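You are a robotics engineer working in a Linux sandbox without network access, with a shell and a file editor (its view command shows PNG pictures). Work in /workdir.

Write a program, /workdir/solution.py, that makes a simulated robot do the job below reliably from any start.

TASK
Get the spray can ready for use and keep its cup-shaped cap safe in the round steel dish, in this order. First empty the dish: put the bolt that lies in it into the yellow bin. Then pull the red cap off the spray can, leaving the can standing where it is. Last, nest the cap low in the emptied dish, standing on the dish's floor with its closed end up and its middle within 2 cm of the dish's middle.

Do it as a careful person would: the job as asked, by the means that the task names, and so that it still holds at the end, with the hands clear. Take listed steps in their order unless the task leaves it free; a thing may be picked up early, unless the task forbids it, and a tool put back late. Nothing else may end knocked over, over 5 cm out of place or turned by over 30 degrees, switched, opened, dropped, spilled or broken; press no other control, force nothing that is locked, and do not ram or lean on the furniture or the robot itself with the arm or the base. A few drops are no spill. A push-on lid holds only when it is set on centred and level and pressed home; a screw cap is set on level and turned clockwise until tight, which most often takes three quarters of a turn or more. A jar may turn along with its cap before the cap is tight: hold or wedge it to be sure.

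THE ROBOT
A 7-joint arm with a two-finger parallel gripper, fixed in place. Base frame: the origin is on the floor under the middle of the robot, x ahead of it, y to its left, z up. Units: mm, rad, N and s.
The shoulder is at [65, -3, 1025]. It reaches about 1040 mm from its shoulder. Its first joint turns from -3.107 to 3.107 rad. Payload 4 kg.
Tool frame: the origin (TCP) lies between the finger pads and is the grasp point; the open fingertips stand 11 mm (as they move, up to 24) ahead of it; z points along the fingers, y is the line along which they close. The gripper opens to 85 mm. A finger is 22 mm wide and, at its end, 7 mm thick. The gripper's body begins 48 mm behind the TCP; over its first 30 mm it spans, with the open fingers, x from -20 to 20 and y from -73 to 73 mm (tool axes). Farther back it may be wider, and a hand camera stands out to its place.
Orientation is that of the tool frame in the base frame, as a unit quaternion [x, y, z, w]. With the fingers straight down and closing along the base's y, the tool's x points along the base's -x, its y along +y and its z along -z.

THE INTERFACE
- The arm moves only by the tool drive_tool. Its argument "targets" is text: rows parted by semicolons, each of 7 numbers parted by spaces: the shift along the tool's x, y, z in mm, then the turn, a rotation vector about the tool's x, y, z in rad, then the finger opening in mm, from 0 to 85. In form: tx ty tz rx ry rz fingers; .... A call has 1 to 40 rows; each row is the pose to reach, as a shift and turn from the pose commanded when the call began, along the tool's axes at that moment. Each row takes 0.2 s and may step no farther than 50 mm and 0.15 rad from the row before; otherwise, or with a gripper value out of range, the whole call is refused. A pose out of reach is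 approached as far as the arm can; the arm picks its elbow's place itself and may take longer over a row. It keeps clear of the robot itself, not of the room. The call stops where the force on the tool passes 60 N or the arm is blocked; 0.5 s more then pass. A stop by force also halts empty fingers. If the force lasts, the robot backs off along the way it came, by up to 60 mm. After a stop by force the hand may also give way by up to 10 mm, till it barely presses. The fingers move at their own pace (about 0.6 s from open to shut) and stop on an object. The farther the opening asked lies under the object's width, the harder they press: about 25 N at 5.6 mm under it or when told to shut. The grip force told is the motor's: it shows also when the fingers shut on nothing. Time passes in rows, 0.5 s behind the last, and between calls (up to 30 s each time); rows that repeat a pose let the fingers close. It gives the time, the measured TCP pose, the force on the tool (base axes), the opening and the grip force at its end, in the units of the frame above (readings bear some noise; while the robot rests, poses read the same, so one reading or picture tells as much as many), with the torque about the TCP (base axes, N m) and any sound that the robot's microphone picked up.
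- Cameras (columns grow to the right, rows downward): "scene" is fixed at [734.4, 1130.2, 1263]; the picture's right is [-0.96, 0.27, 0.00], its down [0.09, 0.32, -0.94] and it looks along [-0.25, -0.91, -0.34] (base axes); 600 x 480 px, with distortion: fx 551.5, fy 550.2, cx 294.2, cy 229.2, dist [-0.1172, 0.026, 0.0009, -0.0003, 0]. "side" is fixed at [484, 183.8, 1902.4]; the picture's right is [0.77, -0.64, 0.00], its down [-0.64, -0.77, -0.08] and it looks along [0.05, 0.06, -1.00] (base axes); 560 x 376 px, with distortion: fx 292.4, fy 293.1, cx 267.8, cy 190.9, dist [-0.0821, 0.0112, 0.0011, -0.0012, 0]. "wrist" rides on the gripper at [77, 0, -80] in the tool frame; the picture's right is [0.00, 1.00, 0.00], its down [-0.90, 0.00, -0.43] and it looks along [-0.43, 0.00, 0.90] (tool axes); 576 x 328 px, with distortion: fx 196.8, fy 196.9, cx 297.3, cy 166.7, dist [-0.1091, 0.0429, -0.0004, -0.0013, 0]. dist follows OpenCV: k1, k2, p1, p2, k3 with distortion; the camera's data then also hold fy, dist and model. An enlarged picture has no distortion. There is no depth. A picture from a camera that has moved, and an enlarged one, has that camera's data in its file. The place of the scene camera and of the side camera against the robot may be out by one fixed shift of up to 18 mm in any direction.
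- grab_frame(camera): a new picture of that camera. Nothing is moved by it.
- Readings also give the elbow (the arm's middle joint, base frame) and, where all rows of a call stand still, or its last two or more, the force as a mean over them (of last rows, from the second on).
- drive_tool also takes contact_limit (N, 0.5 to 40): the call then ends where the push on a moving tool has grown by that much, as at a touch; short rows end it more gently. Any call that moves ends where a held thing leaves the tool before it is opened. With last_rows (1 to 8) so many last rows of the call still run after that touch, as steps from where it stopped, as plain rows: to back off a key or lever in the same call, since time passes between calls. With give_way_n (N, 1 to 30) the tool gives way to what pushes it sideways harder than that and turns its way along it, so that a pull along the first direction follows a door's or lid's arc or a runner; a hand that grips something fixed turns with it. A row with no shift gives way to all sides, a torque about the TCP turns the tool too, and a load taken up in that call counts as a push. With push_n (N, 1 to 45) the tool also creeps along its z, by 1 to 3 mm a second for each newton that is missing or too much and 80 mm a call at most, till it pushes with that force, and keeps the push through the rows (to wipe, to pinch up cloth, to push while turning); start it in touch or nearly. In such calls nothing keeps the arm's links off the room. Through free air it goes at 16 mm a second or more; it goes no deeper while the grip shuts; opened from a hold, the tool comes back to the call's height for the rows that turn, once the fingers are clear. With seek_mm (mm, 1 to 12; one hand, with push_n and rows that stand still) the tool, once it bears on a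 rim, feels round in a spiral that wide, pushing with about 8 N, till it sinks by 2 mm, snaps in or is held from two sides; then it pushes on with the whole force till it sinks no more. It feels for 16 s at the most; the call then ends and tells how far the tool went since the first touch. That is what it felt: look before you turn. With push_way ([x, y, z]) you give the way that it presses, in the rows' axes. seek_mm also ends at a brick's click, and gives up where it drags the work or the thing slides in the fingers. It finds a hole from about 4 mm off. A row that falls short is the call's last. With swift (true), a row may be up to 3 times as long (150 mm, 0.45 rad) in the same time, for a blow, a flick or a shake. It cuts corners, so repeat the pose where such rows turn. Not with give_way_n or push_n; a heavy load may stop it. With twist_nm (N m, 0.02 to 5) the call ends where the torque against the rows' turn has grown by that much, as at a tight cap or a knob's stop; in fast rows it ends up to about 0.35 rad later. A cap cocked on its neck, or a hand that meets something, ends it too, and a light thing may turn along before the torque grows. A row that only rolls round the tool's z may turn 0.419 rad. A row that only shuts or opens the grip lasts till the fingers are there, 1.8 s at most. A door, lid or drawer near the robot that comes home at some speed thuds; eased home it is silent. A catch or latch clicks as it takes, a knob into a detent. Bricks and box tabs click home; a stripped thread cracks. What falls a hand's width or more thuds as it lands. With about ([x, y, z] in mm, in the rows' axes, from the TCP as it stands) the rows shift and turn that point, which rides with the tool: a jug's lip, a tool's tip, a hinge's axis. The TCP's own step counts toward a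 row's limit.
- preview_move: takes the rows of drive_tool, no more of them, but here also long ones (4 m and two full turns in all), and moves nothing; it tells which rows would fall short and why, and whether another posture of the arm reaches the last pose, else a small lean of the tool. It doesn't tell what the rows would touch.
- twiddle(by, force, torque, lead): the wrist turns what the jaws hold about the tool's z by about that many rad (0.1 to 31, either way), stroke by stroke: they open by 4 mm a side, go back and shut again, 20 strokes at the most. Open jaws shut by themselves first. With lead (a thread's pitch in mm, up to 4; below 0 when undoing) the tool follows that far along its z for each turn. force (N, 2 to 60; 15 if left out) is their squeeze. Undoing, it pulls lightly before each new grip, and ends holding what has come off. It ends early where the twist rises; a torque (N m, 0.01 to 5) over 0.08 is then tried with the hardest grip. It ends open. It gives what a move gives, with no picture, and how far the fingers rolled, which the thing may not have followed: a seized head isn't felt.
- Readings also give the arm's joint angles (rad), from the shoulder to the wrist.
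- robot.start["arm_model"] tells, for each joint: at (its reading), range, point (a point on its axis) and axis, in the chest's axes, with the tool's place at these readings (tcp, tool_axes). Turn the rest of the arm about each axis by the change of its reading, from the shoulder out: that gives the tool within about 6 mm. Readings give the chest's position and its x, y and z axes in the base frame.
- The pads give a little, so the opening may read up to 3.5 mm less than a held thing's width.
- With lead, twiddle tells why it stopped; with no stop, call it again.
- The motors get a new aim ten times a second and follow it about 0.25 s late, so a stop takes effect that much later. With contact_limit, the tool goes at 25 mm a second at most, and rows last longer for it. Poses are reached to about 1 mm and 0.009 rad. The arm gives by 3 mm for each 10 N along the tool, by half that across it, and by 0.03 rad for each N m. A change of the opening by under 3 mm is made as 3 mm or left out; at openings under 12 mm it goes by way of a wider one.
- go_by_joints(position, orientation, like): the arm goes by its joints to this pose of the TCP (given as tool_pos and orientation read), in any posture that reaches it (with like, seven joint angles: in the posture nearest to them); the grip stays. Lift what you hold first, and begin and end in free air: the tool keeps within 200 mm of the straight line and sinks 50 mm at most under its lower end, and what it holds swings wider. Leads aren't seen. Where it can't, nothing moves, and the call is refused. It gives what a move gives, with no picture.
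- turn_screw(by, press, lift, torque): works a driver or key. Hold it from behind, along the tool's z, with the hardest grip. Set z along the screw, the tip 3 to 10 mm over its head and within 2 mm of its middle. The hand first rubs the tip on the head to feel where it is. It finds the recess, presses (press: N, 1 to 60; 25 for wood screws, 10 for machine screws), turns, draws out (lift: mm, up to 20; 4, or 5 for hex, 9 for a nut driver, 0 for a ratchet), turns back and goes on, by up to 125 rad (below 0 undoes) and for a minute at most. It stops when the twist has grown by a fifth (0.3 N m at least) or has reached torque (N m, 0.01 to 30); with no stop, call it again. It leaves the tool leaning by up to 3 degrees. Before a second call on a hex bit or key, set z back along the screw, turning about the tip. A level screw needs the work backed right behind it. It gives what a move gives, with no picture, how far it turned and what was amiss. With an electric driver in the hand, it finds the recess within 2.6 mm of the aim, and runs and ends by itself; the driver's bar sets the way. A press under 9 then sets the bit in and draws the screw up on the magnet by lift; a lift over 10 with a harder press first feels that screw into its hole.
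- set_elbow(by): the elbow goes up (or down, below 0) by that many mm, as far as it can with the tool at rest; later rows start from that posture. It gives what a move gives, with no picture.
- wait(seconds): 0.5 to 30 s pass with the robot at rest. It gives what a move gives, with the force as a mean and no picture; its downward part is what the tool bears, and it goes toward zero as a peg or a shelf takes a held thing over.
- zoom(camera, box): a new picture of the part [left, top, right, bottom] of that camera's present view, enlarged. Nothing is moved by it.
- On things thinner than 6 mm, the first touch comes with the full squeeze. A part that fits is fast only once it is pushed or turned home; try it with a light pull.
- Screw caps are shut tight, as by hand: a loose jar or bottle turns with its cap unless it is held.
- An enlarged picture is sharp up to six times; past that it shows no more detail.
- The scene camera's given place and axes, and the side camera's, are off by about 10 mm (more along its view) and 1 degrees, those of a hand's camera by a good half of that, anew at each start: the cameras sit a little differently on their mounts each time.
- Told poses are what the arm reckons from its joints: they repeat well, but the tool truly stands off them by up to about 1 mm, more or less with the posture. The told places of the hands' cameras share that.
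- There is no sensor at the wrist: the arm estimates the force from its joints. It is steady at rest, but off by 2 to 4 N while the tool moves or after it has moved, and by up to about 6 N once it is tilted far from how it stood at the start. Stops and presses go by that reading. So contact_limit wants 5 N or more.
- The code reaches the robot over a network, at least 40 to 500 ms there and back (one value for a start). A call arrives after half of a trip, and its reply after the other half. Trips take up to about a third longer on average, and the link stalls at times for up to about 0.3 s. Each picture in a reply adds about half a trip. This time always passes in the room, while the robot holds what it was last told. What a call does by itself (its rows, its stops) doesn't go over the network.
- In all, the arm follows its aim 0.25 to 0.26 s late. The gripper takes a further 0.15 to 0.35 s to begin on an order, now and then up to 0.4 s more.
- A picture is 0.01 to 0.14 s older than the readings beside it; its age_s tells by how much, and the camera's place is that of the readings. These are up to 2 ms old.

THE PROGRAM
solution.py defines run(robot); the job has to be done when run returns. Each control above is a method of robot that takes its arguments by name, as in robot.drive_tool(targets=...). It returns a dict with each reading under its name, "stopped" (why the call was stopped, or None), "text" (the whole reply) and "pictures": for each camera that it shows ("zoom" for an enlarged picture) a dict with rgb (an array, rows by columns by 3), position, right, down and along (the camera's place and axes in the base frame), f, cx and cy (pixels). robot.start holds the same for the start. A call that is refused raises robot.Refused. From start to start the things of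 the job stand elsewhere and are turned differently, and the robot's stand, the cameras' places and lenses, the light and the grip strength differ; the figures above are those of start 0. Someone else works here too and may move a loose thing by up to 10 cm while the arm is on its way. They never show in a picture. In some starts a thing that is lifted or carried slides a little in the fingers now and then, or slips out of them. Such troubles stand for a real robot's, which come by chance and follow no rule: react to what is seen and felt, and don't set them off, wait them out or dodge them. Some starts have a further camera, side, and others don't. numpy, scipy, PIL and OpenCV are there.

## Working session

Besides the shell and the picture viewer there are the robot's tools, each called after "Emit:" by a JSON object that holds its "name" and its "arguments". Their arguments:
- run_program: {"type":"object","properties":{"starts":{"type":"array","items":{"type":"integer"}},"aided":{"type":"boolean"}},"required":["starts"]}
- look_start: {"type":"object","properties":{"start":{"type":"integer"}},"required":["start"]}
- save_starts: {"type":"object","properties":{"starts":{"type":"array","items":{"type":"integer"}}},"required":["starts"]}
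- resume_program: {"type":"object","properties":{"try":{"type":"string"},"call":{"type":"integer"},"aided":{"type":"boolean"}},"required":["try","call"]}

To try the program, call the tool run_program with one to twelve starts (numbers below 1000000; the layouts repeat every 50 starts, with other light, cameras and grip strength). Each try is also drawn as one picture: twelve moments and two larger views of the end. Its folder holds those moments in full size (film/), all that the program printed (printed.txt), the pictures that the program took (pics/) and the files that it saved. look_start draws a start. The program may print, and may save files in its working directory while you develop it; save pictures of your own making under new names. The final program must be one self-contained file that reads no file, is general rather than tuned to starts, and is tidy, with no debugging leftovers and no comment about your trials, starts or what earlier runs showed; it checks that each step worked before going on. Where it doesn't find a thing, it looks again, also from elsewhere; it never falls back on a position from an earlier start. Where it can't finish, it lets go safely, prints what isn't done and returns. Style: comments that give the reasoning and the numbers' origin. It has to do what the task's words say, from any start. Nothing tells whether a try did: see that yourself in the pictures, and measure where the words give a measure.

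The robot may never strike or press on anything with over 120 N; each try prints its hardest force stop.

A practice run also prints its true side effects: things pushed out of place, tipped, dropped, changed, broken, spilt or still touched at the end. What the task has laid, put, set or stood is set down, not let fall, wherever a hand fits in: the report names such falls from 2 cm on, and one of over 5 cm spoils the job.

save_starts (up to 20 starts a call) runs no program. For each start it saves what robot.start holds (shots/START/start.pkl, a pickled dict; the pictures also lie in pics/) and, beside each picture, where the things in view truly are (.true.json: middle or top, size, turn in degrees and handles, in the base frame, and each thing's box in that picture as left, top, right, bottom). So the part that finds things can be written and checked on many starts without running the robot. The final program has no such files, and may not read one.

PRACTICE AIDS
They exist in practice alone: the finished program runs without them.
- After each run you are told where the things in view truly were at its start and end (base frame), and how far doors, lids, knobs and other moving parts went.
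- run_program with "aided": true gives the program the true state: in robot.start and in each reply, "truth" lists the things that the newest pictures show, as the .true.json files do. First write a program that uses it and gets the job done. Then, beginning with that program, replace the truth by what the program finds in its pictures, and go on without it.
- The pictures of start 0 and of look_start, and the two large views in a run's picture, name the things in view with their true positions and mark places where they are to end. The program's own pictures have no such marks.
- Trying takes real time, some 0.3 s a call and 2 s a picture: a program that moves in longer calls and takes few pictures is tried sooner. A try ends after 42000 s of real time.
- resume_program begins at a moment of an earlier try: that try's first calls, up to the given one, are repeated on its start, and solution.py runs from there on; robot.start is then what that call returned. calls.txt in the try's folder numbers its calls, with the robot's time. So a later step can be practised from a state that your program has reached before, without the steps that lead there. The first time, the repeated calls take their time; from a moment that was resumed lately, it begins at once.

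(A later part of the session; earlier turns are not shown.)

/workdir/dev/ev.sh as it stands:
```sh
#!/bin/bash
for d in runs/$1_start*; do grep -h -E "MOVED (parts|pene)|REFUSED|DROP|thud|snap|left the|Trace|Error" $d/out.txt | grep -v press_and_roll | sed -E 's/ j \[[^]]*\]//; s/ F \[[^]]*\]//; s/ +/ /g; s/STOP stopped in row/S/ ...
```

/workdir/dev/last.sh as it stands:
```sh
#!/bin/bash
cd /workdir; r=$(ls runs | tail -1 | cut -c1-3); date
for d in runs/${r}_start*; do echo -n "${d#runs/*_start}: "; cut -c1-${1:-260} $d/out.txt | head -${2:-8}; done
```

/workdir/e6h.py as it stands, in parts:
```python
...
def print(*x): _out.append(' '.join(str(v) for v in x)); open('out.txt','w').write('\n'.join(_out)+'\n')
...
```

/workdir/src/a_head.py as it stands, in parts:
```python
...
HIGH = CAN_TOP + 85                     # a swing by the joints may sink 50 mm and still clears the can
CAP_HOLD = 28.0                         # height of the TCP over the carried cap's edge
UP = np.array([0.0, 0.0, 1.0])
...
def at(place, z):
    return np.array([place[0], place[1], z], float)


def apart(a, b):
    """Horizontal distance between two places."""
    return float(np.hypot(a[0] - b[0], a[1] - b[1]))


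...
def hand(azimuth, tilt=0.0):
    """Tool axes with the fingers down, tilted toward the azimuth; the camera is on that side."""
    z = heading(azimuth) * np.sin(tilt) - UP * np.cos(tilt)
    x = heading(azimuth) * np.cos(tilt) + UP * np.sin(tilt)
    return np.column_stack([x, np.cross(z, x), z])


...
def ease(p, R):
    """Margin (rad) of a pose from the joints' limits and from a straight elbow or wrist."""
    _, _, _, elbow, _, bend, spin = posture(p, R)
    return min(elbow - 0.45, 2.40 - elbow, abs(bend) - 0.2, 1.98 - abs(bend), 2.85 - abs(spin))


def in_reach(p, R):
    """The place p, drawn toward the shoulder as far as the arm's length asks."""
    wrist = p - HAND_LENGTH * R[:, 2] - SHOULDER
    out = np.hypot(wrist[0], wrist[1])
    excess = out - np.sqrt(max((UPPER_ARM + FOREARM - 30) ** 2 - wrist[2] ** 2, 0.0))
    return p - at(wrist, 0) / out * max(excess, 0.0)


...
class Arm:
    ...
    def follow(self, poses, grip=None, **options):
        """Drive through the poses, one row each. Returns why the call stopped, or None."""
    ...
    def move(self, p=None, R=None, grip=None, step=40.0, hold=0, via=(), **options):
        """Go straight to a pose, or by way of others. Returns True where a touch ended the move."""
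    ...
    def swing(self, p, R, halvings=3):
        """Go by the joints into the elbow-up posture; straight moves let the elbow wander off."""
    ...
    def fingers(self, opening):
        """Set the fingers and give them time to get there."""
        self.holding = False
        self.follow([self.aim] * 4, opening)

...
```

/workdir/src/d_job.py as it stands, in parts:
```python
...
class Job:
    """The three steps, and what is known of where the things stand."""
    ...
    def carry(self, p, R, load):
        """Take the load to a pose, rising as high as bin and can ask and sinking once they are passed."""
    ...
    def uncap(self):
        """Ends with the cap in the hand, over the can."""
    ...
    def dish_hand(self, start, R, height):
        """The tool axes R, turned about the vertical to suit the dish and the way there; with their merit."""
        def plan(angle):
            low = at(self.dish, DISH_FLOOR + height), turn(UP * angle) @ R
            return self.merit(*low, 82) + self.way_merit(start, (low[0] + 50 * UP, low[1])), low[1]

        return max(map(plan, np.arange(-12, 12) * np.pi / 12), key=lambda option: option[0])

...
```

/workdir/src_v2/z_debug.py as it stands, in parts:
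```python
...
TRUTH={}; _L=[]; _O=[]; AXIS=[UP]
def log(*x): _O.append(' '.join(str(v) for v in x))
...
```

```bash
cd /workdir; dev/ev.sh 058 130 | head -30; echo; awk '$1>=19' runs/058_start22/out.txt | grep -vE "swing|zoom|rise" | sed -E 's/ F \[[^]]*\]//; s/ +/ /g; s/STOP stopped in row/S/; s/\[ /[/g' | cut -c1-170 | grep -v NOTE | head -34
```

```text
22: 37 84s pick_bolt/empty_dish [613. 254.6 848.9] o 0.0 22.9 b [606, 252, 803]/0 S 2: the held thing left the tool; the commande
22: 55 128s carry/lay_bolt_in_bin [604.8 248.9 871.5] o 0.0 21.8 b [606, 232, 803]/0 S 1: the held thing left the tool; the commande
22: 74 173s carry/lay_bolt_in_bin [603.7 230.3 949.7] o 0.0 23.4 b [566, 282, 802]/82 heard: thud S 4: the held thing left the tool; t
22: 94 211s carry/lay_bolt_in_bin [555.6 213.7 950. ] o 0.0 21.5 b [605, 200, 816]/97 heard: thud S 4: the held thing left the tool; t
22: REFUSED go_by_joints ['swing', 'hover', 'pick_bolt', 'empty_dish'] it found no way there; nothing moved
22: REFUSED go_by_joints ['swing', 'swing', 'hover', 'pick_bolt', 'empty_dish'] it found no way there; nothing moved
22: REFUSED go_by_joints ['swing', 'swing', 'swing', 'hover', 'pick_bolt', 'empty_dish'] it found no way there; nothing moved
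22: REFUSED go_by_joints ['swing', 'swing', 'swing', 'swing', 'hover', 'pick_bolt', 'empty_dish'] it found no way there; nothing moved
26: 38 73s carry/lay_bolt_in_bin [554.6 244.8 945.4] o 0.0 29.6 b [580, 207, 803]/0 S 4: the held thing left the tool; the commande
26: 54 99s pick_bolt/empty_dish [579.2 210.5 849.8] o 0.0 32.6 b [588, 232, 799]/172 S 2: the held thing left the tool; the commande
26: 73 129s carry/lay_bolt_in_bin [592.8 231.5 945.1] o 0.0 32.5 b [610, 234, 800]/119 S 4: the held thing left the tool; the commande
26: 92 159s carry/lay_bolt_in_bin [607.2 229. 949.4] o 0.0 29.7 b [612, 257, 800]/120 S 4: the held thing left the tool; the commande
31: 25 48s carry/lay_bolt_in_bin [509.5 18.4 949.8] o 0.0 21.2 b [216, -88, 411]/111 heard: thud S 9: the held thing left the tool; th
31: 26 50s carry/lay_bolt_in_bin [509.5 18.3 949.9] o 0.0 20.9 b [210, -189, 8]/60 heard: thud 
32: 26 57s lay_bolt_in_bin/empty_dish [ 556.2 -193. 949.4] o 0.0 33.9 b [539, -141, 796]/162 heard: thud S 5: the held thing left the 
36: 23 42s carry/lay_bolt_in_bin [536.7 252.7 871.9] o 0.0 23.8 b [568, 244, 800]/120 S 4: the held thing left the tool; the commande
36: 68 125s shift/pry [425.5 669.9 922. ] o 66.4 27.5 l [435, 679, 933]/0 c [435, 679, 861]/0 S 3: the held thing left the tool; the c
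36: 69 127s shift/pry [425.6 670. 921.9] o 66.4 27.5 l [435, 680, 933]/0 c [435, 679, 861]/0 S 3: the held thing left the tool; the co
38: REFUSED go_by_joints ['swing', 'stand_over', 'locate_bin', 'empty_dish'] it found no way there; nothing moved
38: REFUSED go_by_joints ['swing', 'swing', 'stand_over', 'locate_bin', 'empty_dish'] it found no way there; nothing moved
38: REFUSED go_by_joints ['swing', 'swing', 'swing', 'stand_over', 'locate_bin', 'empty_dish'] it found no way there; nothing moved
38: REFUSED go_by_joints ['swing', 'swing', 'swing', 'swing', 'stand_over', 'locate_bin', 'empty_dish'] it found no way there; nothing
38: 37 61s touch_down/lay_bolt_in_bin [ 433.2 -154.4 836. ] o 0.0 27.1 b [405, -169, 789]/171 S 2: the held thing left the tool; the c

19 42s pick_bolt/empty_dish [584.9 251. 824.5] o 34.5 0.1 j [0.4 0.9 -0. 1.3 0. 1. 1.1] b [615, 255, 803]/0 
20 44s fingers/take [584.7 250.9 824.5] o 0.0 21.7 j [0.4 0.9 -0. 1.3 0. 1. 1.1] b [615, 255, 803]/0 
21 47s fingers/pick_bolt [584.7 251. 824.5] o 33.9 0.1 j [0.4 0.9 -0. 1.3 0. 1. 1.1] b [615, 255, 803]/0 
22 48s pick_bolt/empty_dish [584.5 250.4 846.9] o 33.9 0.0 j [0.4 0.8 -0. 1.3 0. 1.1 1.1] b [615, 255, 803]/0 
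30 69s hover/pick_bolt [615.2 252.9 971.6] o 85.3 0.0 j [0.4 0.8 0. 0.9 -0. 1.4 -2. ] b [615, 255, 803]/0 
32 71s pick_bolt/empty_dish [613.1 254.2 956.3] o 34.5 0.1 j [0.5 0.8 0.1 1. -0.1 1.4 -2.1] b [615, 255, 803]/0 
33 76s touch_down/pick_bolt [613.6 253.9 847.1] o 34.5 0.1 j [0.4 0.9 0. 1.1 -0. 1.1 -2.1] b [615, 255, 803]/0 
34 79s touch_down/pick_bolt [613.4 254.2 816.5] o 34.5 0.0 j [0.5 0.9 0.1 1.2 -0.1 1.1 -2.1] b [615, 255, 803]/0 S 9: the force on the tool changed by as much a
35 80s pick_bolt/empty_dish [612.2 254.2 818.7] o 34.5 0.1 j [0.5 0.9 0.1 1.2 -0.1 1.1 -2.1] b [615, 255, 803]/0 
36 83s fingers/take [612.4 254.2 818.6] o 9.6 28.9 j [0.5 0.9 0.1 1.2 -0.1 1.1 -2.1] b [613, 255, 803]/1 
37 84s pick_bolt/empty_dish [613. 254.6 848.9] o 0.0 22.9 j [0.5 0.9 0.1 1.1 -0.1 1.1 -2.1] b [606, 252, 803]/0 S 2: the held thing left the tool; the commande
38 86s pick_bolt/empty_dish [612.9 254.6 848.8] o 0.0 23.4 j [0.5 0.9 0.1 1.1 -0.1 1.1 -2.1] b [606, 252, 803]/0 
46 110s hover/pick_bolt [606. 248.9 971.3] o 85.3 0.0 j [0.4 0.8 0. 1. -0. 1.4 -2.1] b [606, 252, 803]/0 
48 112s pick_bolt/empty_dish [604.4 249.9 956.2] o 34.5 0.1 j [0.4 0.8 0. 1. -0. 1.4 -2.1] b [606, 252, 803]/0 
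49 118s touch_down/pick_bolt [604.7 249.4 847.5] o 34.5 0.1 j [0.4 0.9 0. 1.2 -0. 1.1 -2.1] b [606, 252, 803]/0 
50 121s touch_down/pick_bolt [604.7 249.5 816.5] o 34.5 0.4 j [0.4 0.9 0. 1.2 -0. 1. -2.1] b [606, 252, 802]/0 S 9: the force on the tool changed by as much a
51 122s pick_bolt/empty_dish [605.2 249.8 818.9] o 34.5 0.0 j [0.4 0.9 0. 1.2 -0. 1. -2.1] b [606, 252, 803]/0 
52 124s fingers/take [605.1 249.7 818.5] o 9.6 28.6 j [0.4 0.9 0. 1.2 -0. 1. -2.1] b [606, 252, 803]/1 
53 126s pick_bolt/empty_dish [605. 249.5 848.7] o 9.6 28.7 j [0.4 0.9 0. 1.2 -0. 1.1 -2.1] b [606, 252, 833]/1 
54 127s carry/lay_bolt_in_bin [604.6 249.2 872. ] o 9.6 0.5 j [0.4 0.8 0. 1.2 -0. 1.2 -2.1] b [605, 251, 853]/8 
55 128s carry/lay_bolt_in_bin [604.8 248.9 871.5] o 0.0 21.8 j [0.4 0.8 0. 1.2 -0. 1.2 -2.1] b [606, 232, 803]/0 S 1: the held thing left the tool; the commande
56 129s carry/lay_bolt_in_bin [604.8 248.9 871.7] o 0.0 22.0 j [0.4 0.8 0. 1.2 -0. 1.2 -2.1] b [606, 232, 803]/0 
64 150s hover/pick_bolt [605.7 229.3 971.3] o 85.3 0.0 j [0.4 0.7 -0. 1. 0. 1.4 1.2] b [606, 232, 803]/0 
66 153s pick_bolt/empty_dish [604.4 230.7 955.7] o 33.6 0.1 j [0.4 0.7 -0. 1.1 0. 1.3 1.2] b [606, 232, 803]/0 
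67 158s touch_down/pick_bolt [604.3 230.8 846. ] o 33.6 0.2 j [0.4 0.8 -0. 1.2 0. 1.1 1.2] b [606, 232, 803]/0 
68 161s touch_down/pick_bolt [604.6 230.6 816.5] o 33.6 0.3 j [0.4 0.9 -0. 1.2 0. 1. 1.2] b [606, 232, 802]/0 S 9: the force on the tool changed by as much a
69 162s pick_bolt/empty_dish [603.5 230.8 818.9] o 33.6 0.0 j [0.4 0.9 -0. 1.2 0. 1. 1.2] b [606, 232, 803]/0 
70 164s fingers/take [603.4 230.8 818.5] o 9.6 29.0 j [0.4 0.9 -0. 1.2 0. 1. 1.2] b [604, 232, 803]/2 
71 166s pick_bolt/empty_dish [603.6 230.7 849.4] o 9.6 28.5 j [0.4 0.8 -0. 1.2 0. 1.1 1.2] b [604, 231, 834]/2 
72 167s carry/lay_bolt_in_bin [603.8 230.9 871.2] o 9.6 28.5 j [0.4 0.8 -0. 1.2 0. 1.1 1.2] b [605, 232, 855]/2 
73 171s carry/lay_bolt_in_bin [603. 231.4 871.6] o 9.6 28.9 j [0.6 0.8 0.3 1.2 -0.3 1.2 -0.2] b [604, 232, 855]/5 
74 173s carry/lay_bolt_in_bin [603.7 230.3 949.7] o 0.0 23.4 j [0.6 0.8 0.4 1.1 -0.2 1.3 -0.2] b [566, 282, 802]/82 heard: thud S 4: the held thing left the tool; the com
75 174s carry/lay_bolt_in_bin [603.7 230.3 949.6] o 0.0 23.9 j [0.6 0.8 0.4 1.1 -0.2 1.3 -0.2] b [564, 284, 802]/60 
83 189s hover/pick_bolt [562.3 281.6 971.6] o 85.3 0.1 j [0.5 0.7 -0. 1.1 0. 1.4 0.1] b [564, 284, 802]/60 
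```

```bash
cd /workdir; cat > dev/slide.py <<'EOF'
import re,sys,glob,numpy as np
for f in sorted(sum((glob.glob('runs/%s_start*/out.txt'%r) for r in sys.argv[1:]),[])):
    out=[]; prev=None
    for l in open(f):
        m=re.match(r'(\d+) (\d+)s (\S+) \[ *([-\d.]+) +([-\d.]+) +([-\d.]+) *\] F.* o ([\d.]+) ([\d.]+) j \[[^]]*\] ([bl]) \[(-?\d+), (-?\d+), (-?\d+)\]/(\d+)',l)
        if not m: continue
        g=m.groups(); k=g[8]
        if 'take' in g[2]: prev=(float(g[5])-int(g[11]),int(g[1])) if float(g[6])>5 else None; out.append('|%s'%k); continue
        if 'fingers' in g[2]: prev=None
        if prev and 'STOP stopped in row' not in l or prev and 'left' in l:
            d=float(g[5])-int(g[11])
            if abs(d-prev[0])>1.9: out.append('%s@%ds'%('X' if d-prev[0]>22 else '%.0f'%(d-prev[0]),int(g[1])-prev[1])); prev=(d,prev[1]) if d-prev[0]<=22 else None
    if len([o for o in out if o[0]!='|']): print(f[5:16],' '.join(out))
EOF
python dev/slide.py 044 055 056 057 058
```

```text
044_start18 |b X@5s |b |l |l
044_start23 |b X@2s |b |l
044_start26 |b X@5s |b X@3s |b X@2s |b |b X@2s |b X@6s
044_start27 |b X@2s |b |l X@7s |l 2@5s |l
044_start28 |b |b X@2s |b |l
044_start29 |b |l X@8s
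055_start13 |b |b |b X@10s |b
056_start13 |b X@2s |b X@20s
056_start8/ |b |b 2@6s |b X@8s |b
057_start17 |b |b |b X@6s |b
057_start9/ |b |b -79@8s -20@11s -30@15s |b
058_start22 |b |b X@1s |b 4@3s X@4s |b X@9s |b X@8s |b
058_start26 |b X@7s |b X@1s |b X@5s |b X@5s |b |l
058_start31 |b X@9s
058_start32 |b X@14s |l
058_start36 |b X@3s |b |l
058_start38 |b X@18s |l
```

```bash
cd /workdir; cat > dev/x4.py <<'EOF'
def exp(arm):
    D=np.array(TRUTH['parts dish']['top'])
    for ask,mode in TRIALS:
        b=TRUTH['bolt']; c=np.array(b['centre'])
        if apart(c,D)>45 or c[2]>806: log('lost',c); return
        a=np.radians(b['yaw']); R=max((hand(a),hand(a+np.pi)),key=lambda R:ease(at(c,830),R))
        if arm.p[2]>950: arm.swing(in_reach(at(c,HIGH),R),R)
        else: arm.move(at(arm.p,870)); arm.move(at(c,870),R)
        arm.move(at(c,c[2]+40),grip=26); arm.move(at(c,810),step=5,contact_limit=6); arm.move(arm.p+2*UP)
        arm.fingers(ask); out=['ask%d %s o%.1f G%.0f:'%(ask,mode,arm.opening,arm.reply['grasp_force'])]; t0=arm.reply['time_s']; r0=arm.p[2]-TRUTH['bolt']['centre'][2]; last=0
        arm.move(at(D,850),step=15)
        for k in range(N):
            if mode=='still': arm.follow([arm.aim]*3)
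            else: arm.move(at(D,850+(k%2==0)*(60 if mode=='high' else 15))+[0,0,0],step=20)
            r=arm.p[2]-TRUTH['bolt']['centre'][2]-r0
            if abs(r-last)>1.2 or arm.reply['grasp_force']<12 or arm.reply['stopped']: out.append('%.0fs r%.1f o%.1f G%.0f t%d'%(arm.reply['time_s']-t0,r,arm.opening,arm.reply['grasp_force'],TRUTH['bolt']['tilt'])); last=r
            if arm.opening<7: break
        else: out.append('held %.0fs r%.1f'%(arm.reply['time_s']-t0,r)); arm.move(at(D,812),step=8,contact_limit=6)
        arm.fingers(26); log(' '.join(out))
EOF
./xp dev/x4.py "N=14;TRIALS=[(0,'still'),(0,'low'),(6,'low'),(0,'high'),(6,'high'),(0,'still')]"
```

```text
(no output)
```

Emit:
{"name": "run_program", "arguments": {"starts": [26,22,30,33], "aided": true}}

```text
start 26: the program ran to its end; ended at 173 s after 110 calls; force stops 0; side effects: none; picture: runs/059_start26/film.png
truly, at the start (base frame, mm): bolt middle [585.0, 250.0, 803.0], turned -90.0 degrees; parts bin middle [609.0, -110.0, 842.0], turned 165.0 degrees; penetrating oil can middle [579.0, 586.0, 861.0], turned -57.0 degrees; lid middle [579.0, 586.0, 933.0], turned -57.0 degrees; parts dish top [585.0, 250.0, 794.0], turned -90.0 degrees
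truly, at the end (base frame, mm): bolt middle [585.0, 249.0, 799.0], turned -107.0 degrees; parts bin middle [609.0, -110.0, 842.0], turned 165.0 degrees; penetrating oil can middle [579.0, 586.0, 861.0], turned -57.0 degrees; lid middle [579.0, 586.0, 933.0], turned -57.0 degrees; parts dish top [585.0, 250.0, 794.0], turned -90.0 degrees; steel parts dish middle [585.0, 250.0, 801.0], turned -90.0 degrees

start 22: the program ran to its end; ended at 190 s after 116 calls; force stops 0; side effects: none; picture: runs/059_start22/film.png
truly, at the start (base frame, mm): bolt middle [585.0, 250.0, 803.0], turned -90.0 degrees; parts bin middle [551.0, -226.0, 842.0], turned 62.0 degrees; penetrating oil can middle [610.0, 418.0, 861.0], turned -14.0 degrees; lid middle [610.0, 418.0, 933.0], turned -14.0 degrees; parts dish top [585.0, 250.0, 794.0], turned -90.0 degrees
truly, at the end (base frame, mm): bolt middle [585.0, 250.0, 803.0], turned -116.0 degrees; parts bin middle [551.0, -226.0, 842.0], turned 62.0 degrees; penetrating oil can middle [610.0, 418.0, 861.0], turned -14.0 degrees; lid middle [610.0, 418.0, 933.0], turned -14.0 degrees; parts dish top [585.0, 250.0, 794.0], turned -90.0 degrees; steel parts dish middle [585.0, 250.0, 801.0], turned -90.0 degrees

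start 30: the program ran to its end; ended at 108 s after 79 calls; force stops 0; side effects: none; picture: runs/059_start30/film.png
truly, at the start (base frame, mm): bolt middle [585.0, 200.0, 803.0], turned -90.0 degrees; parts bin middle [623.0, -140.0, 842.0], turned -174.0 degrees; penetrating oil can middle [525.0, 395.0, 861.0], turned -141.0 degrees; lid middle [525.0, 395.0, 933.0], turned -141.0 degrees; parts dish top [585.0, 200.0, 794.0], turned -90.0 degrees
truly, at the end (base frame, mm): bolt middle [632.0, 194.0, 802.0], turned -90.0 degrees; parts bin middle [623.0, -140.0, 842.0], turned -174.0 degrees; penetrating oil can middle [525.0, 395.0, 861.0], turned -141.0 degrees; lid middle [525.0, 395.0, 933.0], turned -141.0 degrees; parts dish top [585.0, 200.0, 794.0], turned -90.0 degrees; steel parts dish middle [585.0, 200.0, 801.0], turned -90.0 degrees

start 33: the program ran to its end; ended at 200 s after 138 calls; force stops 0; side effects: none; picture: runs/059_start33/film.png
truly, at the start (base frame, mm): bolt middle [535.0, 200.0, 803.0], turned -90.0 degrees; parts bin middle [501.0, -107.0, 842.0], turned -144.0 degrees; penetrating oil can middle [533.0, 452.0, 861.0], turned 114.0 degrees; lid middle [533.0, 452.0, 933.0], turned 114.0 degrees; parts dish top [535.0, 200.0, 794.0], turned -90.0 degrees
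truly, at the end (base frame, mm): bolt middle [535.0, 201.0, 803.0], turned -96.0 degrees; parts bin middle [501.0, -107.0, 842.0], turned -144.0 degrees; penetrating oil can middle [533.0, 452.0, 861.0], turned 114.0 degrees; lid middle [533.0, 452.0, 933.0], turned 114.0 degrees; parts dish top [535.0, 200.0, 794.0], turned -90.0 degrees; steel parts dish middle [535.0, 200.0, 801.0], turned -90.0 degrees
```

```bash
cd /workdir; dev/last.sh 200 9
```

```text
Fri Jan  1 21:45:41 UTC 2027
22: ask0 still o9.6 G28: held 24s r0.6
ask0 low o9.6 G29: held 18s r0.2
ask6 low o9.6 G18: held 18s r0.6
ask0 high o9.6 G29: 11s r94.0 o0.0 G23 t119
ask6 high o9.9 G18: 5s r87.8 o5.5 G0 t0
ask0 still o9.6 G29: held 24s r-0.1
26: ask0 still o9.6 G41: held 18s r0.0
ask0 low o9.6 G40: 8s r28.9 o0.0 G31 t0
ask6 low o9.6 G27: 3s r46.2 o4.7 G0 t60
ask0 high o9.6 G41: 13s r32.7 o0.0 G33 t172
ask6 high o9.6 G27: held 23s r-0.5
ask0 still o9.6 G41: held 18s r0.0
30: ask0 still o9.6 G22: held 20s r0.9
ask0 low o9.6 G22: 7s r49.0 o0.0 G16 t172
ask6 low o9.6 G6: 2s r-0.5 o9.6 G7 t172 3s r-0.1 o9.6 G6 t172 4s r-0.1 o9.6 G6 t172 5s r-0.7 o9.6 G7 t172 6s r-0.7 o9.6 G7 t172 7s r-0.1 o9.6 G6 t172 8s r0.0 o9.6 G6 t174 9s r0.3 o9.6 G6 t174 10s r0.2
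ask0 high o9.6 G21: 15s r27.6 o0.0 G18 t60
lost [632. 194. 802.]
33: ask0 still o9.6 G39: held 21s r0.4
ask0 low o9.6 G38: held 15s r-0.2
ask6 low o9.6 G26: held 15s r0.3
ask0 high o9.6 G39: held 20s r0.4
ask6 high o9.6 G24: held 20s r0.1
ask0 still o9.6 G39: held 20s r0.7
```

```bash
cd /workdir; cat > dev/x_hold.py <<'EOF'
Job.empty_dish=lambda s:None
def _keep(s):
    s.uncap(); arm=s.arm; R=s.dish_hand(arm.aim,arm.aim[1],CAP_HOLD)[1]; s.carry(at(s.dish,880),R,45); arm.holding=False
    t0=arm.reply['time_s']; r0=arm.p-TRUTH['lid']['centre']; last=0; out=[]
    for k in range(50):
        arm.move(at(s.dish,880+(k%2==0)*40),step=20); r=np.linalg.norm(arm.p-TRUTH['lid']['centre']-r0)
        if abs(r-last)>1.8 or arm.reply['grasp_force']<12 or arm.reply['stopped']: out.append('%.0fs r%.1f o%.1f G%.0f t%d'%(arm.reply['time_s']-t0,r,arm.opening,arm.reply['grasp_force'],TRUTH['lid']['tilt'])); last=r
        if r>40: break
    print(' '.join(out[:12]),'end %.0f'%(arm.reply['time_s']-t0))
Job.keep_cap=_keep
EOF
./mk see "$(cat dev/x_hold.py)"
```

```text
(no output)
```

Emit:
{"name": "run_program", "arguments": {"starts": [26,22,30], "aided": true}}

```text
start 26: the program ran to its end; ended at 45 s after 29 calls; force stops 0; side effects: none; picture: runs/060_start26/film.png
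truly, at the start (base frame, mm): bolt middle [585.0, 250.0, 803.0], turned -90.0 degrees; parts bin middle [609.0, -110.0, 842.0], turned 165.0 degrees; penetrating oil can middle [579.0, 586.0, 861.0], turned -57.0 degrees; lid middle [579.0, 586.0, 933.0], turned -57.0 degrees; parts dish top [585.0, 250.0, 794.0], turned -90.0 degrees
truly, at the end (base frame, mm): bolt middle [585.0, 250.0, 803.0], turned -90.0 degrees; parts bin middle [609.0, -110.0, 842.0], turned 165.0 degrees; penetrating oil can middle [579.0, 586.0, 861.0], turned -58.0 degrees; lid middle [700.0, 475.0, 803.0], turned -67.0 degrees; parts dish top [585.0, 250.0, 794.0], turned -90.0 degrees; steel parts dish middle [585.0, 250.0, 801.0], turned -90.0 degrees
CRASH 
                                                                         ~~~~~~~^^^^^^^^^^^^^^^^^^^^^
  File "solution.py", line 789, in carry
    arm.go(*way[-1], via=way[1:-1])
    ~~~~~~^^^^^^^^^^^^^^^^^^^^^^^^^
  File "solution.py", line 217, in go
    if self.move(p, R, **options):
       ~~~~~~~~~^^^^^^^^^^^^^^^^^
  File "solution.py", line 207, in move
    raise Dropped
<run_path>.Dropped

start 22: the program ran to its end; ended at 132 s after 78 calls; force stops 0; side effects: lubricant can/cap is still touched; picture: runs/060_start22/film.png
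truly, at the start (base frame, mm): bolt middle [585.0, 250.0, 803.0], turned -90.0 degrees; parts bin middle [551.0, -226.0, 842.0], turned 62.0 degrees; penetrating oil can middle [610.0, 418.0, 861.0], turned -14.0 degrees; lid middle [610.0, 418.0, 933.0], turned -14.0 degrees; parts dish top [585.0, 250.0, 794.0], turned -90.0 degrees
truly, at the end (base frame, mm): bolt middle [585.0, 250.0, 803.0], turned -90.0 degrees; parts bin middle [551.0, -226.0, 842.0], turned 62.0 degrees; penetrating oil can middle [612.0, 416.0, 861.0], turned -14.0 degrees; lid middle [574.0, 245.0, 876.0], turned -14.0 degrees; parts dish top [585.0, 250.0, 794.0], turned -90.0 degrees; steel parts dish middle [585.0, 250.0, 801.0], turned -90.0 degrees
19s r2.7 o64.7 G28 t2 22s r5.9 o64.7 G27 t5 65s r9.4 o64.4 G27 t5 end 70
Done: the bolt lies in the bin, the can stands open, and the cap is nested in the dish.

start 30: the program ran to its end; ended at 121 s after 78 calls; force stops 0; side effects: lubricant can/cap is still touched; picture: runs/060_start30/film.png
truly, at the start (base frame, mm): bolt middle [585.0, 200.0, 803.0], turned -90.0 degrees; parts bin middle [623.0, -140.0, 842.0], turned -174.0 degrees; penetrating oil can middle [525.0, 395.0, 861.0], turned -141.0 degrees; lid middle [525.0, 395.0, 933.0], turned -141.0 degrees; parts dish top [585.0, 200.0, 794.0], turned -90.0 degrees
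truly, at the end (base frame, mm): bolt middle [585.0, 200.0, 803.0], turned -90.0 degrees; parts bin middle [623.0, -140.0, 842.0], turned -174.0 degrees; penetrating oil can middle [527.0, 390.0, 861.0], turned -141.0 degrees; lid middle [579.0, 201.0, 872.0], turned -146.0 degrees; parts dish top [585.0, 200.0, 794.0], turned -90.0 degrees; steel parts dish middle [585.0, 200.0, 801.0], turned -90.0 degrees
18s r2.3 o64.8 G21 t2 20s r5.7 o64.8 G21 t5 56s r8.0 o64.8 G21 t11 end 71
Done: the bolt lies in the bin, the can stands open, and the cap is nested in the dish.
```

```bash
cd /workdir && wc -l src/* && cat src/a_head.py src/b_view.py
```

```text
  268 src/a_head.py
   88 src/b_view.py
  258 src/c_see.py
   13 src/c_truth.py
  592 src/d_job.py
   46 src/z_debug.py
 1265 total
"""Empty the steel dish into the yellow bin, uncap the spray can, nest the cap in the dish.

Lengths are in mm, angles in rad, forces in N; places are in the base frame.
"""
import itertools
from collections import namedtuple
from contextlib import suppress

import cv2
import numpy as np
from scipy import ndimage, optimize
from scipy.spatial.transform import Rotation

# The workplace and its things, as measured on them.
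LEDGE = 780.0                           # top of the ledge on which everything stands
LEDGE_HALF_WIDTH = 140.0                # the dish stands midway on it
DISH_RADIUS, DISH_RIM = 74.0, LEDGE + 42
DISH_FLOOR_RADIUS, DISH_FLOOR = 63.0, LEDGE + 14
BIN_HALF_LENGTH, BIN_HALF_WIDTH = 117.5, 75.0
BIN_RIM, BIN_FLOOR = LEDGE + 125, LEDGE + 3
BIN_DRAFT = 5.0                         # its walls are drawn in by so much toward the foot
BOLT_LENGTH, BOLT_SHANK = 58.0, 10.0
CAP_RADIUS, CAP_HEIGHT = 33.0, 46.0     # the cap is flush with the can
SEAM = LEDGE + 130                      # where the seated cap meets the can
CAN_TOP, NOZZLE_TOP = SEAM + CAP_HEIGHT, LEDGE + 161

# The arm, from its model: shoulder, upper arm, forearm, and wrist to TCP.
SHOULDER = np.array([60.0, 0.0, 1025.0])
UPPER_ARM, FOREARM, HAND_LENGTH = 420.8, 314.4, 310.0
TIP = 24.0                              # how far the nearly shut fingertips stand ahead of the TCP
HIGH = CAN_TOP + 85                     # a swing by the joints may sink 50 mm and still clears the can

CAP_HOLD = 28.0                         # height of the TCP over the carried cap's edge

UP = np.array([0.0, 0.0, 1.0])


class Failed(Exception):
    """The job cannot be carried on."""


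class Dropped(Exception):
    """The held thing has slipped out of the fingers."""


# ---------------------------------------------------------------- geometry

def turn(vector):
    return Rotation.from_rotvec(vector).as_matrix()


def rotvec(matrix):
    return Rotation.from_matrix(matrix).as_rotvec()


def heading(azimuth):
    return np.array([np.cos(azimuth), np.sin(azimuth), 0.0])


def at(place, z):
    return np.array([place[0], place[1], z], float)


def apart(a, b):
    """Horizontal distance between two places."""
    return float(np.hypot(a[0] - b[0], a[1] - b[1]))


def wrap(angle):
    return (angle + np.pi) % (2 * np.pi) - np.pi


def bearing(place):
    """Azimuth of a place as seen from the shoulder."""
    return float(np.arctan2(place[1] - SHOULDER[1], place[0] - SHOULDER[0]))


def hand(azimuth, tilt=0.0):
    """Tool axes with the fingers down, tilted toward the azimuth; the camera is on that side."""
    z = heading(azimuth) * np.sin(tilt) - UP * np.cos(tilt)
    x = heading(azimuth) * np.cos(tilt) + UP * np.sin(tilt)
    return np.column_stack([x, np.cross(z, x), z])


def leant(p, R, angle):
    """The tool axes R with the fingers tipped away from the shoulder, which eases the wrist."""
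    return turn(heading(bearing(p) - np.pi / 2) * angle) @ R


def between(a, b, share):
    """The pose that lies a share of the way from pose a to pose b."""
    return a[0] + (b[0] - a[0]) * share, a[1] @ turn(rotvec(a[1].T @ b[1]) * share)


def posture(p, R):
    """Joint angles for a tool pose with the elbow straight up."""
    wrist = p - HAND_LENGTH * R[:, 2] - SHOULDER
    a, b, d = UPPER_ARM, FOREARM, np.linalg.norm(wrist)
    swivel = np.arctan2(wrist[1], wrist[0])
    lean = np.arccos(wrist[2] / d) - np.arccos(np.clip((a * a + d * d - b * b) / (2 * a * d), -1, 1))
    elbow = np.arccos(np.clip((d * d - a * a - b * b) / (2 * a * b), -1, 1))
    M = (turn(UP * swivel) @ turn([0, lean + elbow, 0])).T @ R @ turn(UP * np.pi)
    roll, bend, spin = np.arctan2(-M[1, 2], M[0, 2]), np.arccos(np.clip(M[2, 2], -1, 1)), np.arctan2(-M[2, 1], -M[2, 0])
    if abs(roll) > 2.2:                 # the same pose with the wrist bent the other way
        roll, bend, spin = wrap(roll + np.pi), -bend, wrap(spin + np.pi)
    return [float(v) for v in (swivel, lean, 0.0, elbow, roll, bend, spin)]


def ease(p, R):
    """Margin (rad) of a pose from the joints' limits and from a straight elbow or wrist."""
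    _, _, _, elbow, _, bend, spin = posture(p, R)
    return min(elbow - 0.45, 2.40 - elbow, abs(bend) - 0.2, 1.98 - abs(bend), 2.85 - abs(spin))


def in_reach(p, R):
    """The place p, drawn toward the shoulder as far as the arm's length asks."""
    wrist = p - HAND_LENGTH * R[:, 2] - SHOULDER
    out = np.hypot(wrist[0], wrist[1])
    excess = out - np.sqrt(max((UPPER_ARM + FOREARM - 30) ** 2 - wrist[2] ** 2, 0.0))
    return p - at(wrist, 0) / out * max(excess, 0.0)


def fingertip(opening):
    """How far the fingertips stand ahead of the TCP: they swing on an arc, from 24 shut to 11 open."""
    return TIP - 13 * (opening / 85) ** 2.8


def finger_depth(R, opening):
    """How far the lowest corner of the fingers lies under the TCP."""
    return np.abs(R[2]) @ [8, opening / 2 + 7, fingertip(opening)]


def hand_balls(p, R, opening):
    """Centres and radii of balls that cover fingers, knuckles, camera and wrist."""
    pad, tip = opening / 2, fingertip(opening)
    finger = [(x, pad + y, tip - back, r) for x in (-7, 7) for y, back, r in ((3.5, 4, 4), (4, 13, 5), (6.5, 25, 7), (8, 38, 9))]
    finger += [(0, pad + 15, -40, 18), (0, 50, -75, 22), (60, 30, -157, 25)]
    body = [(85, 0, -105, 20), (-43, 0, -108, 20), (0, 0, -110, 40), (0, 0, -160, 45), (0, 0, -230, 45), (0, 0, -310, 55)]
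    balls = np.vstack([finger, np.multiply(finger, [1, -1, 1, 1]), body])
    return p + balls[:, :3] @ R.T, balls[:, 3]


def room_beside(aside, top, centres, radii):
    """Least room between balls and a solid with that top, from whose wall they are so far aside."""
    over = centres[:, 2] - top
    return np.min(np.hypot(np.maximum(aside, 0), np.maximum(over, 0)) + np.minimum(np.maximum(aside, over), 0) - radii)


# ---------------------------------------------------------------- the arm

class Arm:
    """Moves in the base frame; keeps the last readings and the commanded pose."""

    def __init__(self, robot):
        self.robot = robot
        self.sounds = []
        self.grip = 85.0
        self.holding = False
        self._read(robot.start)
        self.aim = self.p, self.R

    def _read(self, reply):
        self.reply = reply
        self.p = np.array(reply["tool_pos"], float)
        self.R = Rotation.from_quat(reply["orientation"]).as_matrix()
        self.force = np.array(reply.get("mean force", reply["contact_force"]), float)
        self.opening = reply["opening"]
        self.listen(reply)

    def listen(self, reply):
        self.sounds += [line for line in reply["text"].splitlines() if line.startswith("heard")]

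    def follow(self, poses, grip=None, **options):
        """Drive through the poses, one row each. Returns why the call stopped, or None."""
        if grip is not None:
            self.grip = float(np.clip(grip, 0, 85))
        p0, R0 = self.aim
        rows = [" ".join("%.4f" % v for v in (*(R0.T @ (p - p0)), *rotvec(R0.T @ R), self.grip))
                for p, R in poses]
        self._read(self.robot.drive_tool(targets=";".join(rows), **options))
        stopped = self.reply["stopped"]
        if not stopped:
            self.aim = poses[-1]
        elif "row's line" in stopped:   # after a touch, the robot's aim stays on the way it was going
            way = poses[-1][0] - p0
            self.aim = between(self.aim, poses[-1], (self.p - p0) @ way / max(way @ way, 1.0))
        else:
            self.aim = self.p, self.R
        return stopped

    def move(self, p=None, R=None, grip=None, step=40.0, hold=0, via=(), **options):
        """Go straight to a pose, or by way of others. Returns True where a touch ended the move."""
        way = [*via, (self.aim[0] if p is None else np.array(p, float), self.aim[1] if R is None else R)]
        for _ in range(8):
            poses = []
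            for start, goal in zip([self.aim] + way, way):
                rows = max(1, int(np.ceil(max(np.linalg.norm(goal[0] - start[0]) / step,
                                              np.linalg.norm(rotvec(start[1].T @ goal[1])) / 0.12))))
                poses += [between(start, goal, k / rows) for k in range(1, rows + 1)]
            poses += way[-1:] * hold
            stopped = self.follow(poses[:40], grip, **options)
            slid = bool(stopped) and "left the tool" in stopped
            if self.holding and (slid or not self.gripping()):
                self.follow([self.aim] * 3)
                if not self.gripping():
                    self.holding = False
                    raise Dropped
            if stopped and not slid:
                return True
            if not slid and len(poses) <= 40:
                break
            way = way[np.argmin([np.linalg.norm(q - self.p) + 100 * np.linalg.norm(Q - self.R) for q, Q in way]):]
        return False

    def go(self, p=None, R=None, **options):
        """A move through free air, which has to arrive."""
        if self.move(p, R, **options):
            raise Failed("the hand met something on its way")
        if not self.arrived():
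            raise Failed("the arm does not reach the place")

    def arrived(self):
        return (np.linalg.norm(self.p - self.aim[0]) < 8
                and np.linalg.norm(rotvec(self.R.T @ self.aim[1])) < 0.04)

    def swing(self, p, R, halvings=3):
        """Go by the joints into the elbow-up posture; straight moves let the elbow wander off."""
        try:
            self._read(self.robot.go_by_joints(
                position=[float(v) for v in p], like=posture(p, R),
                orientation=[float(v) for v in Rotation.from_matrix(R).as_quat()]))
            self.aim = self.p, self.R
        except self.robot.Refused:
            if halvings:                # the hand would stray too far in one sweep
                q, Q = between(self.aim, (p, R), 0.5)
                self.swing(in_reach(q, Q), Q, halvings - 1)
                self.swing(p, R, halvings - 1)
        if self.move(p, R):
            raise Failed("the hand met something on its way")

    def fingers(self, opening):
        """Set the fingers and give them time to get there."""
        self.holding = False
        self.follow([self.aim] * 4, opening)

    def gripping(self):
        """Whether a thing stops the fingers. Their motor shows a force also when they shut on nothing."""
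        return self.opening > 5 and (self.reply["grasp_force"] > 2 or self.opening > self.grip + 3)

    def take(self, width):
        """Grip a thing of about that width. Asking for 10 mm less presses fully, and should
        the thing slip, the fingers have little way left in which to fling it."""
        self.fingers(max(width - 10, 0))
        self.holding = self.gripping() and self.opening < width + 12
        return self.holding

    def touch_down(self, expected, back=UP):
        """Sink toward a place, from the way back, till something is felt; return how far over it that was.

        The force reads up to 4 N off in motion, so a touch well above the place is tried twice.
        """
        for _ in range(2):
            if self.aim[0][2] < expected[2] + 35 or not self.move(expected + 30 * back, contact_limit=10):
                self.move(expected - 16 * back, step=5, contact_limit=6)
            if self.p[2] < expected[2] + 6:
                break
        return self.p[2] - expected[2]

# ---------------------------------------------------------------- seeing

Lying = namedtuple("Lying", "place azimuth")     # a long thing's middle and the way its axis points
Fallen = namedtuple("Fallen", "place axis")      # the loose cap's middle and the way its closed end faces


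class View:
    """An enlarged (so undistorted) picture of the hand camera, with the mount's error taken out."""

    def __init__(self, picture, p, R, opening, mount, cast):
        self.rgb = picture["rgb"] / cast.astype(np.float32)
        self.p, self.R, self.opening = p, R, opening
        self.eye = np.array(picture["position"]) + R @ mount[:3]
        self.axes = turn(R @ mount[3:]) @ np.column_stack([picture[k] for k in ("right", "down", "along")])
        self.f, self.centre = picture["f"], np.array([picture["cx"], picture["cy"]])

    def pixels(self, points):
        d = (np.asarray(points) - self.eye) @ self.axes
        return self.f * d[..., :2] / np.maximum(d[..., 2:], 1.0) + self.centre

    def points(self, pixels, z):
        """Where the rays through the pixels meet the level z."""
        rays = ((np.asarray(pixels, float) - self.centre) / self.f) @ self.axes[:, :2].T + self.axes[:, 2]
        return self.eye + rays * (z - self.eye[2]) / np.minimum(rays[..., 2:], -0.05)

    def mm_per_pixel(self, point):
        return (point - self.eye) @ self.axes[:, 2] / self.f

    def mask(self, corners):
        """The pixels covered by the convex body with these corners."""
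        hull = cv2.convexHull(np.clip(self.pixels(corners), -9999, 9999).astype(np.int32))
        return cv2.fillConvexPoly(np.zeros(self.rgb.shape[:2], np.uint8), hull, 1) > 0

    def hand_mask(self):
        """The pixels covered by the fingers, their links and the palm, with a margin."""
        inner, tip = self.opening / 2 - 1.5, fingertip(self.opening) + 1.5
        parts = [[(12, side * y, z) for y in (inner, inner + 16) for z in (tip, tip - 45)] for side in (1, -1)]
        parts.append([(20, side * y, z) for side in (1, -1) for y, z in ((inner + 32, tip - 42), (80, -60), (80, -95))])
        return np.any([self.mask(self.p + np.vstack([part, np.multiply(part, [-1, 1, 1])]) @ self.R.T)
                       for part in parts], axis=0)


def sample(image, pixels):
    return ndimage.map_coordinates(image, [pixels[..., 1], pixels[..., 0]], order=1, mode="nearest")


def circle(radius, z=0.0, count=48):
    angles = np.linspace(0, 2 * np.pi, count, endpoint=False)
    return np.column_stack([radius * np.cos(angles), radius * np.sin(angles), np.full(count, z)])


# Edges of a wide open finger, from its pad's face: start, end, the way to the lighter side, samples.
PAD_EDGES = (((11, 1.4, -25), (11, 1.4, 6), (0, 1, 0), 12),             # light carrier and dark pad
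             ((11, 6.5, -25), (11, 6.5, -8), (0, -1, 0), 8),            # light carrier and dark link
             ((7.3, 2.4, -26.4), (7.3, 5.5, -26.4), (1, 0, 0), 6),      # the carrier's rear end
             ((-11, 0, -12), (-11, 0, 7), (-1, 0, 0), 9),               # the pad's far edge, before the floor
             ((-6.7, 0, 11.3), (6.7, 0, 11.3), (0, 0, 1), 9))           # the pad's tip


def find_mount(view):
    """The camera's shift and turn on its mount (tool axes) that lay PAD_EDGES on both fingers."""
    points = np.vstack([np.linspace(a, b, n) for a, b, _, n in PAD_EDGES]) + [0, view.opening / 2, 0]
    lighter = np.vstack([np.tile(way, (n, 1)) for _, _, way, n in PAD_EDGES])
    points, lighter = (np.vstack([v, v * [1, -1, 1]]) for v in (points, lighter))
    scale = view.mm_per_pixel(view.p)

    def contrast(image, shifts, rotation, width):
        def pixels(q):
            return view.pixels(view.eye + (view.p - view.eye + (q - shifts[:, None]) @ view.R.T) @ turn(view.R @ rotation))

        on = pixels(points)
        aside = pixels(points + 0.1 * lighter) - on
        aside *= width / scale / np.linalg.norm(aside, axis=-1, keepdims=True)
        return np.tanh(2 * (sample(image, on + aside) - sample(image, on - aside))).mean(axis=1)

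    def blurred(width):
        return cv2.GaussianBlur(np.log(view.rgb.mean(axis=2) + 15), (0, 0), max(0.6, 0.7 * width / scale))

    shifts = np.mgrid[-18:19:1.5, -15:16:1.5, -27:28:1.5].reshape(3, -1).T
    x = np.append(shifts[np.argmax(contrast(blurred(1.2), shifts, np.zeros(3), 1.2))], np.zeros(3))
    for width in (1.0, 0.5):            # the turn is counted in 0.01 rad, about its usual size
        image = blurred(width)
        fit = optimize.minimize(lambda x: 1e-3 * x[3:] @ x[3:] - contrast(image, x[None, :3], x[3:] / 100, width)[0],
                                x, options={"eps": 0.01, "maxiter": 60})
        x = fit.x
    return x / [1, 1, 1, 100, 100, 100] if fit.fun < -0.5 else None     # a true fit has a contrast near 0.7
```

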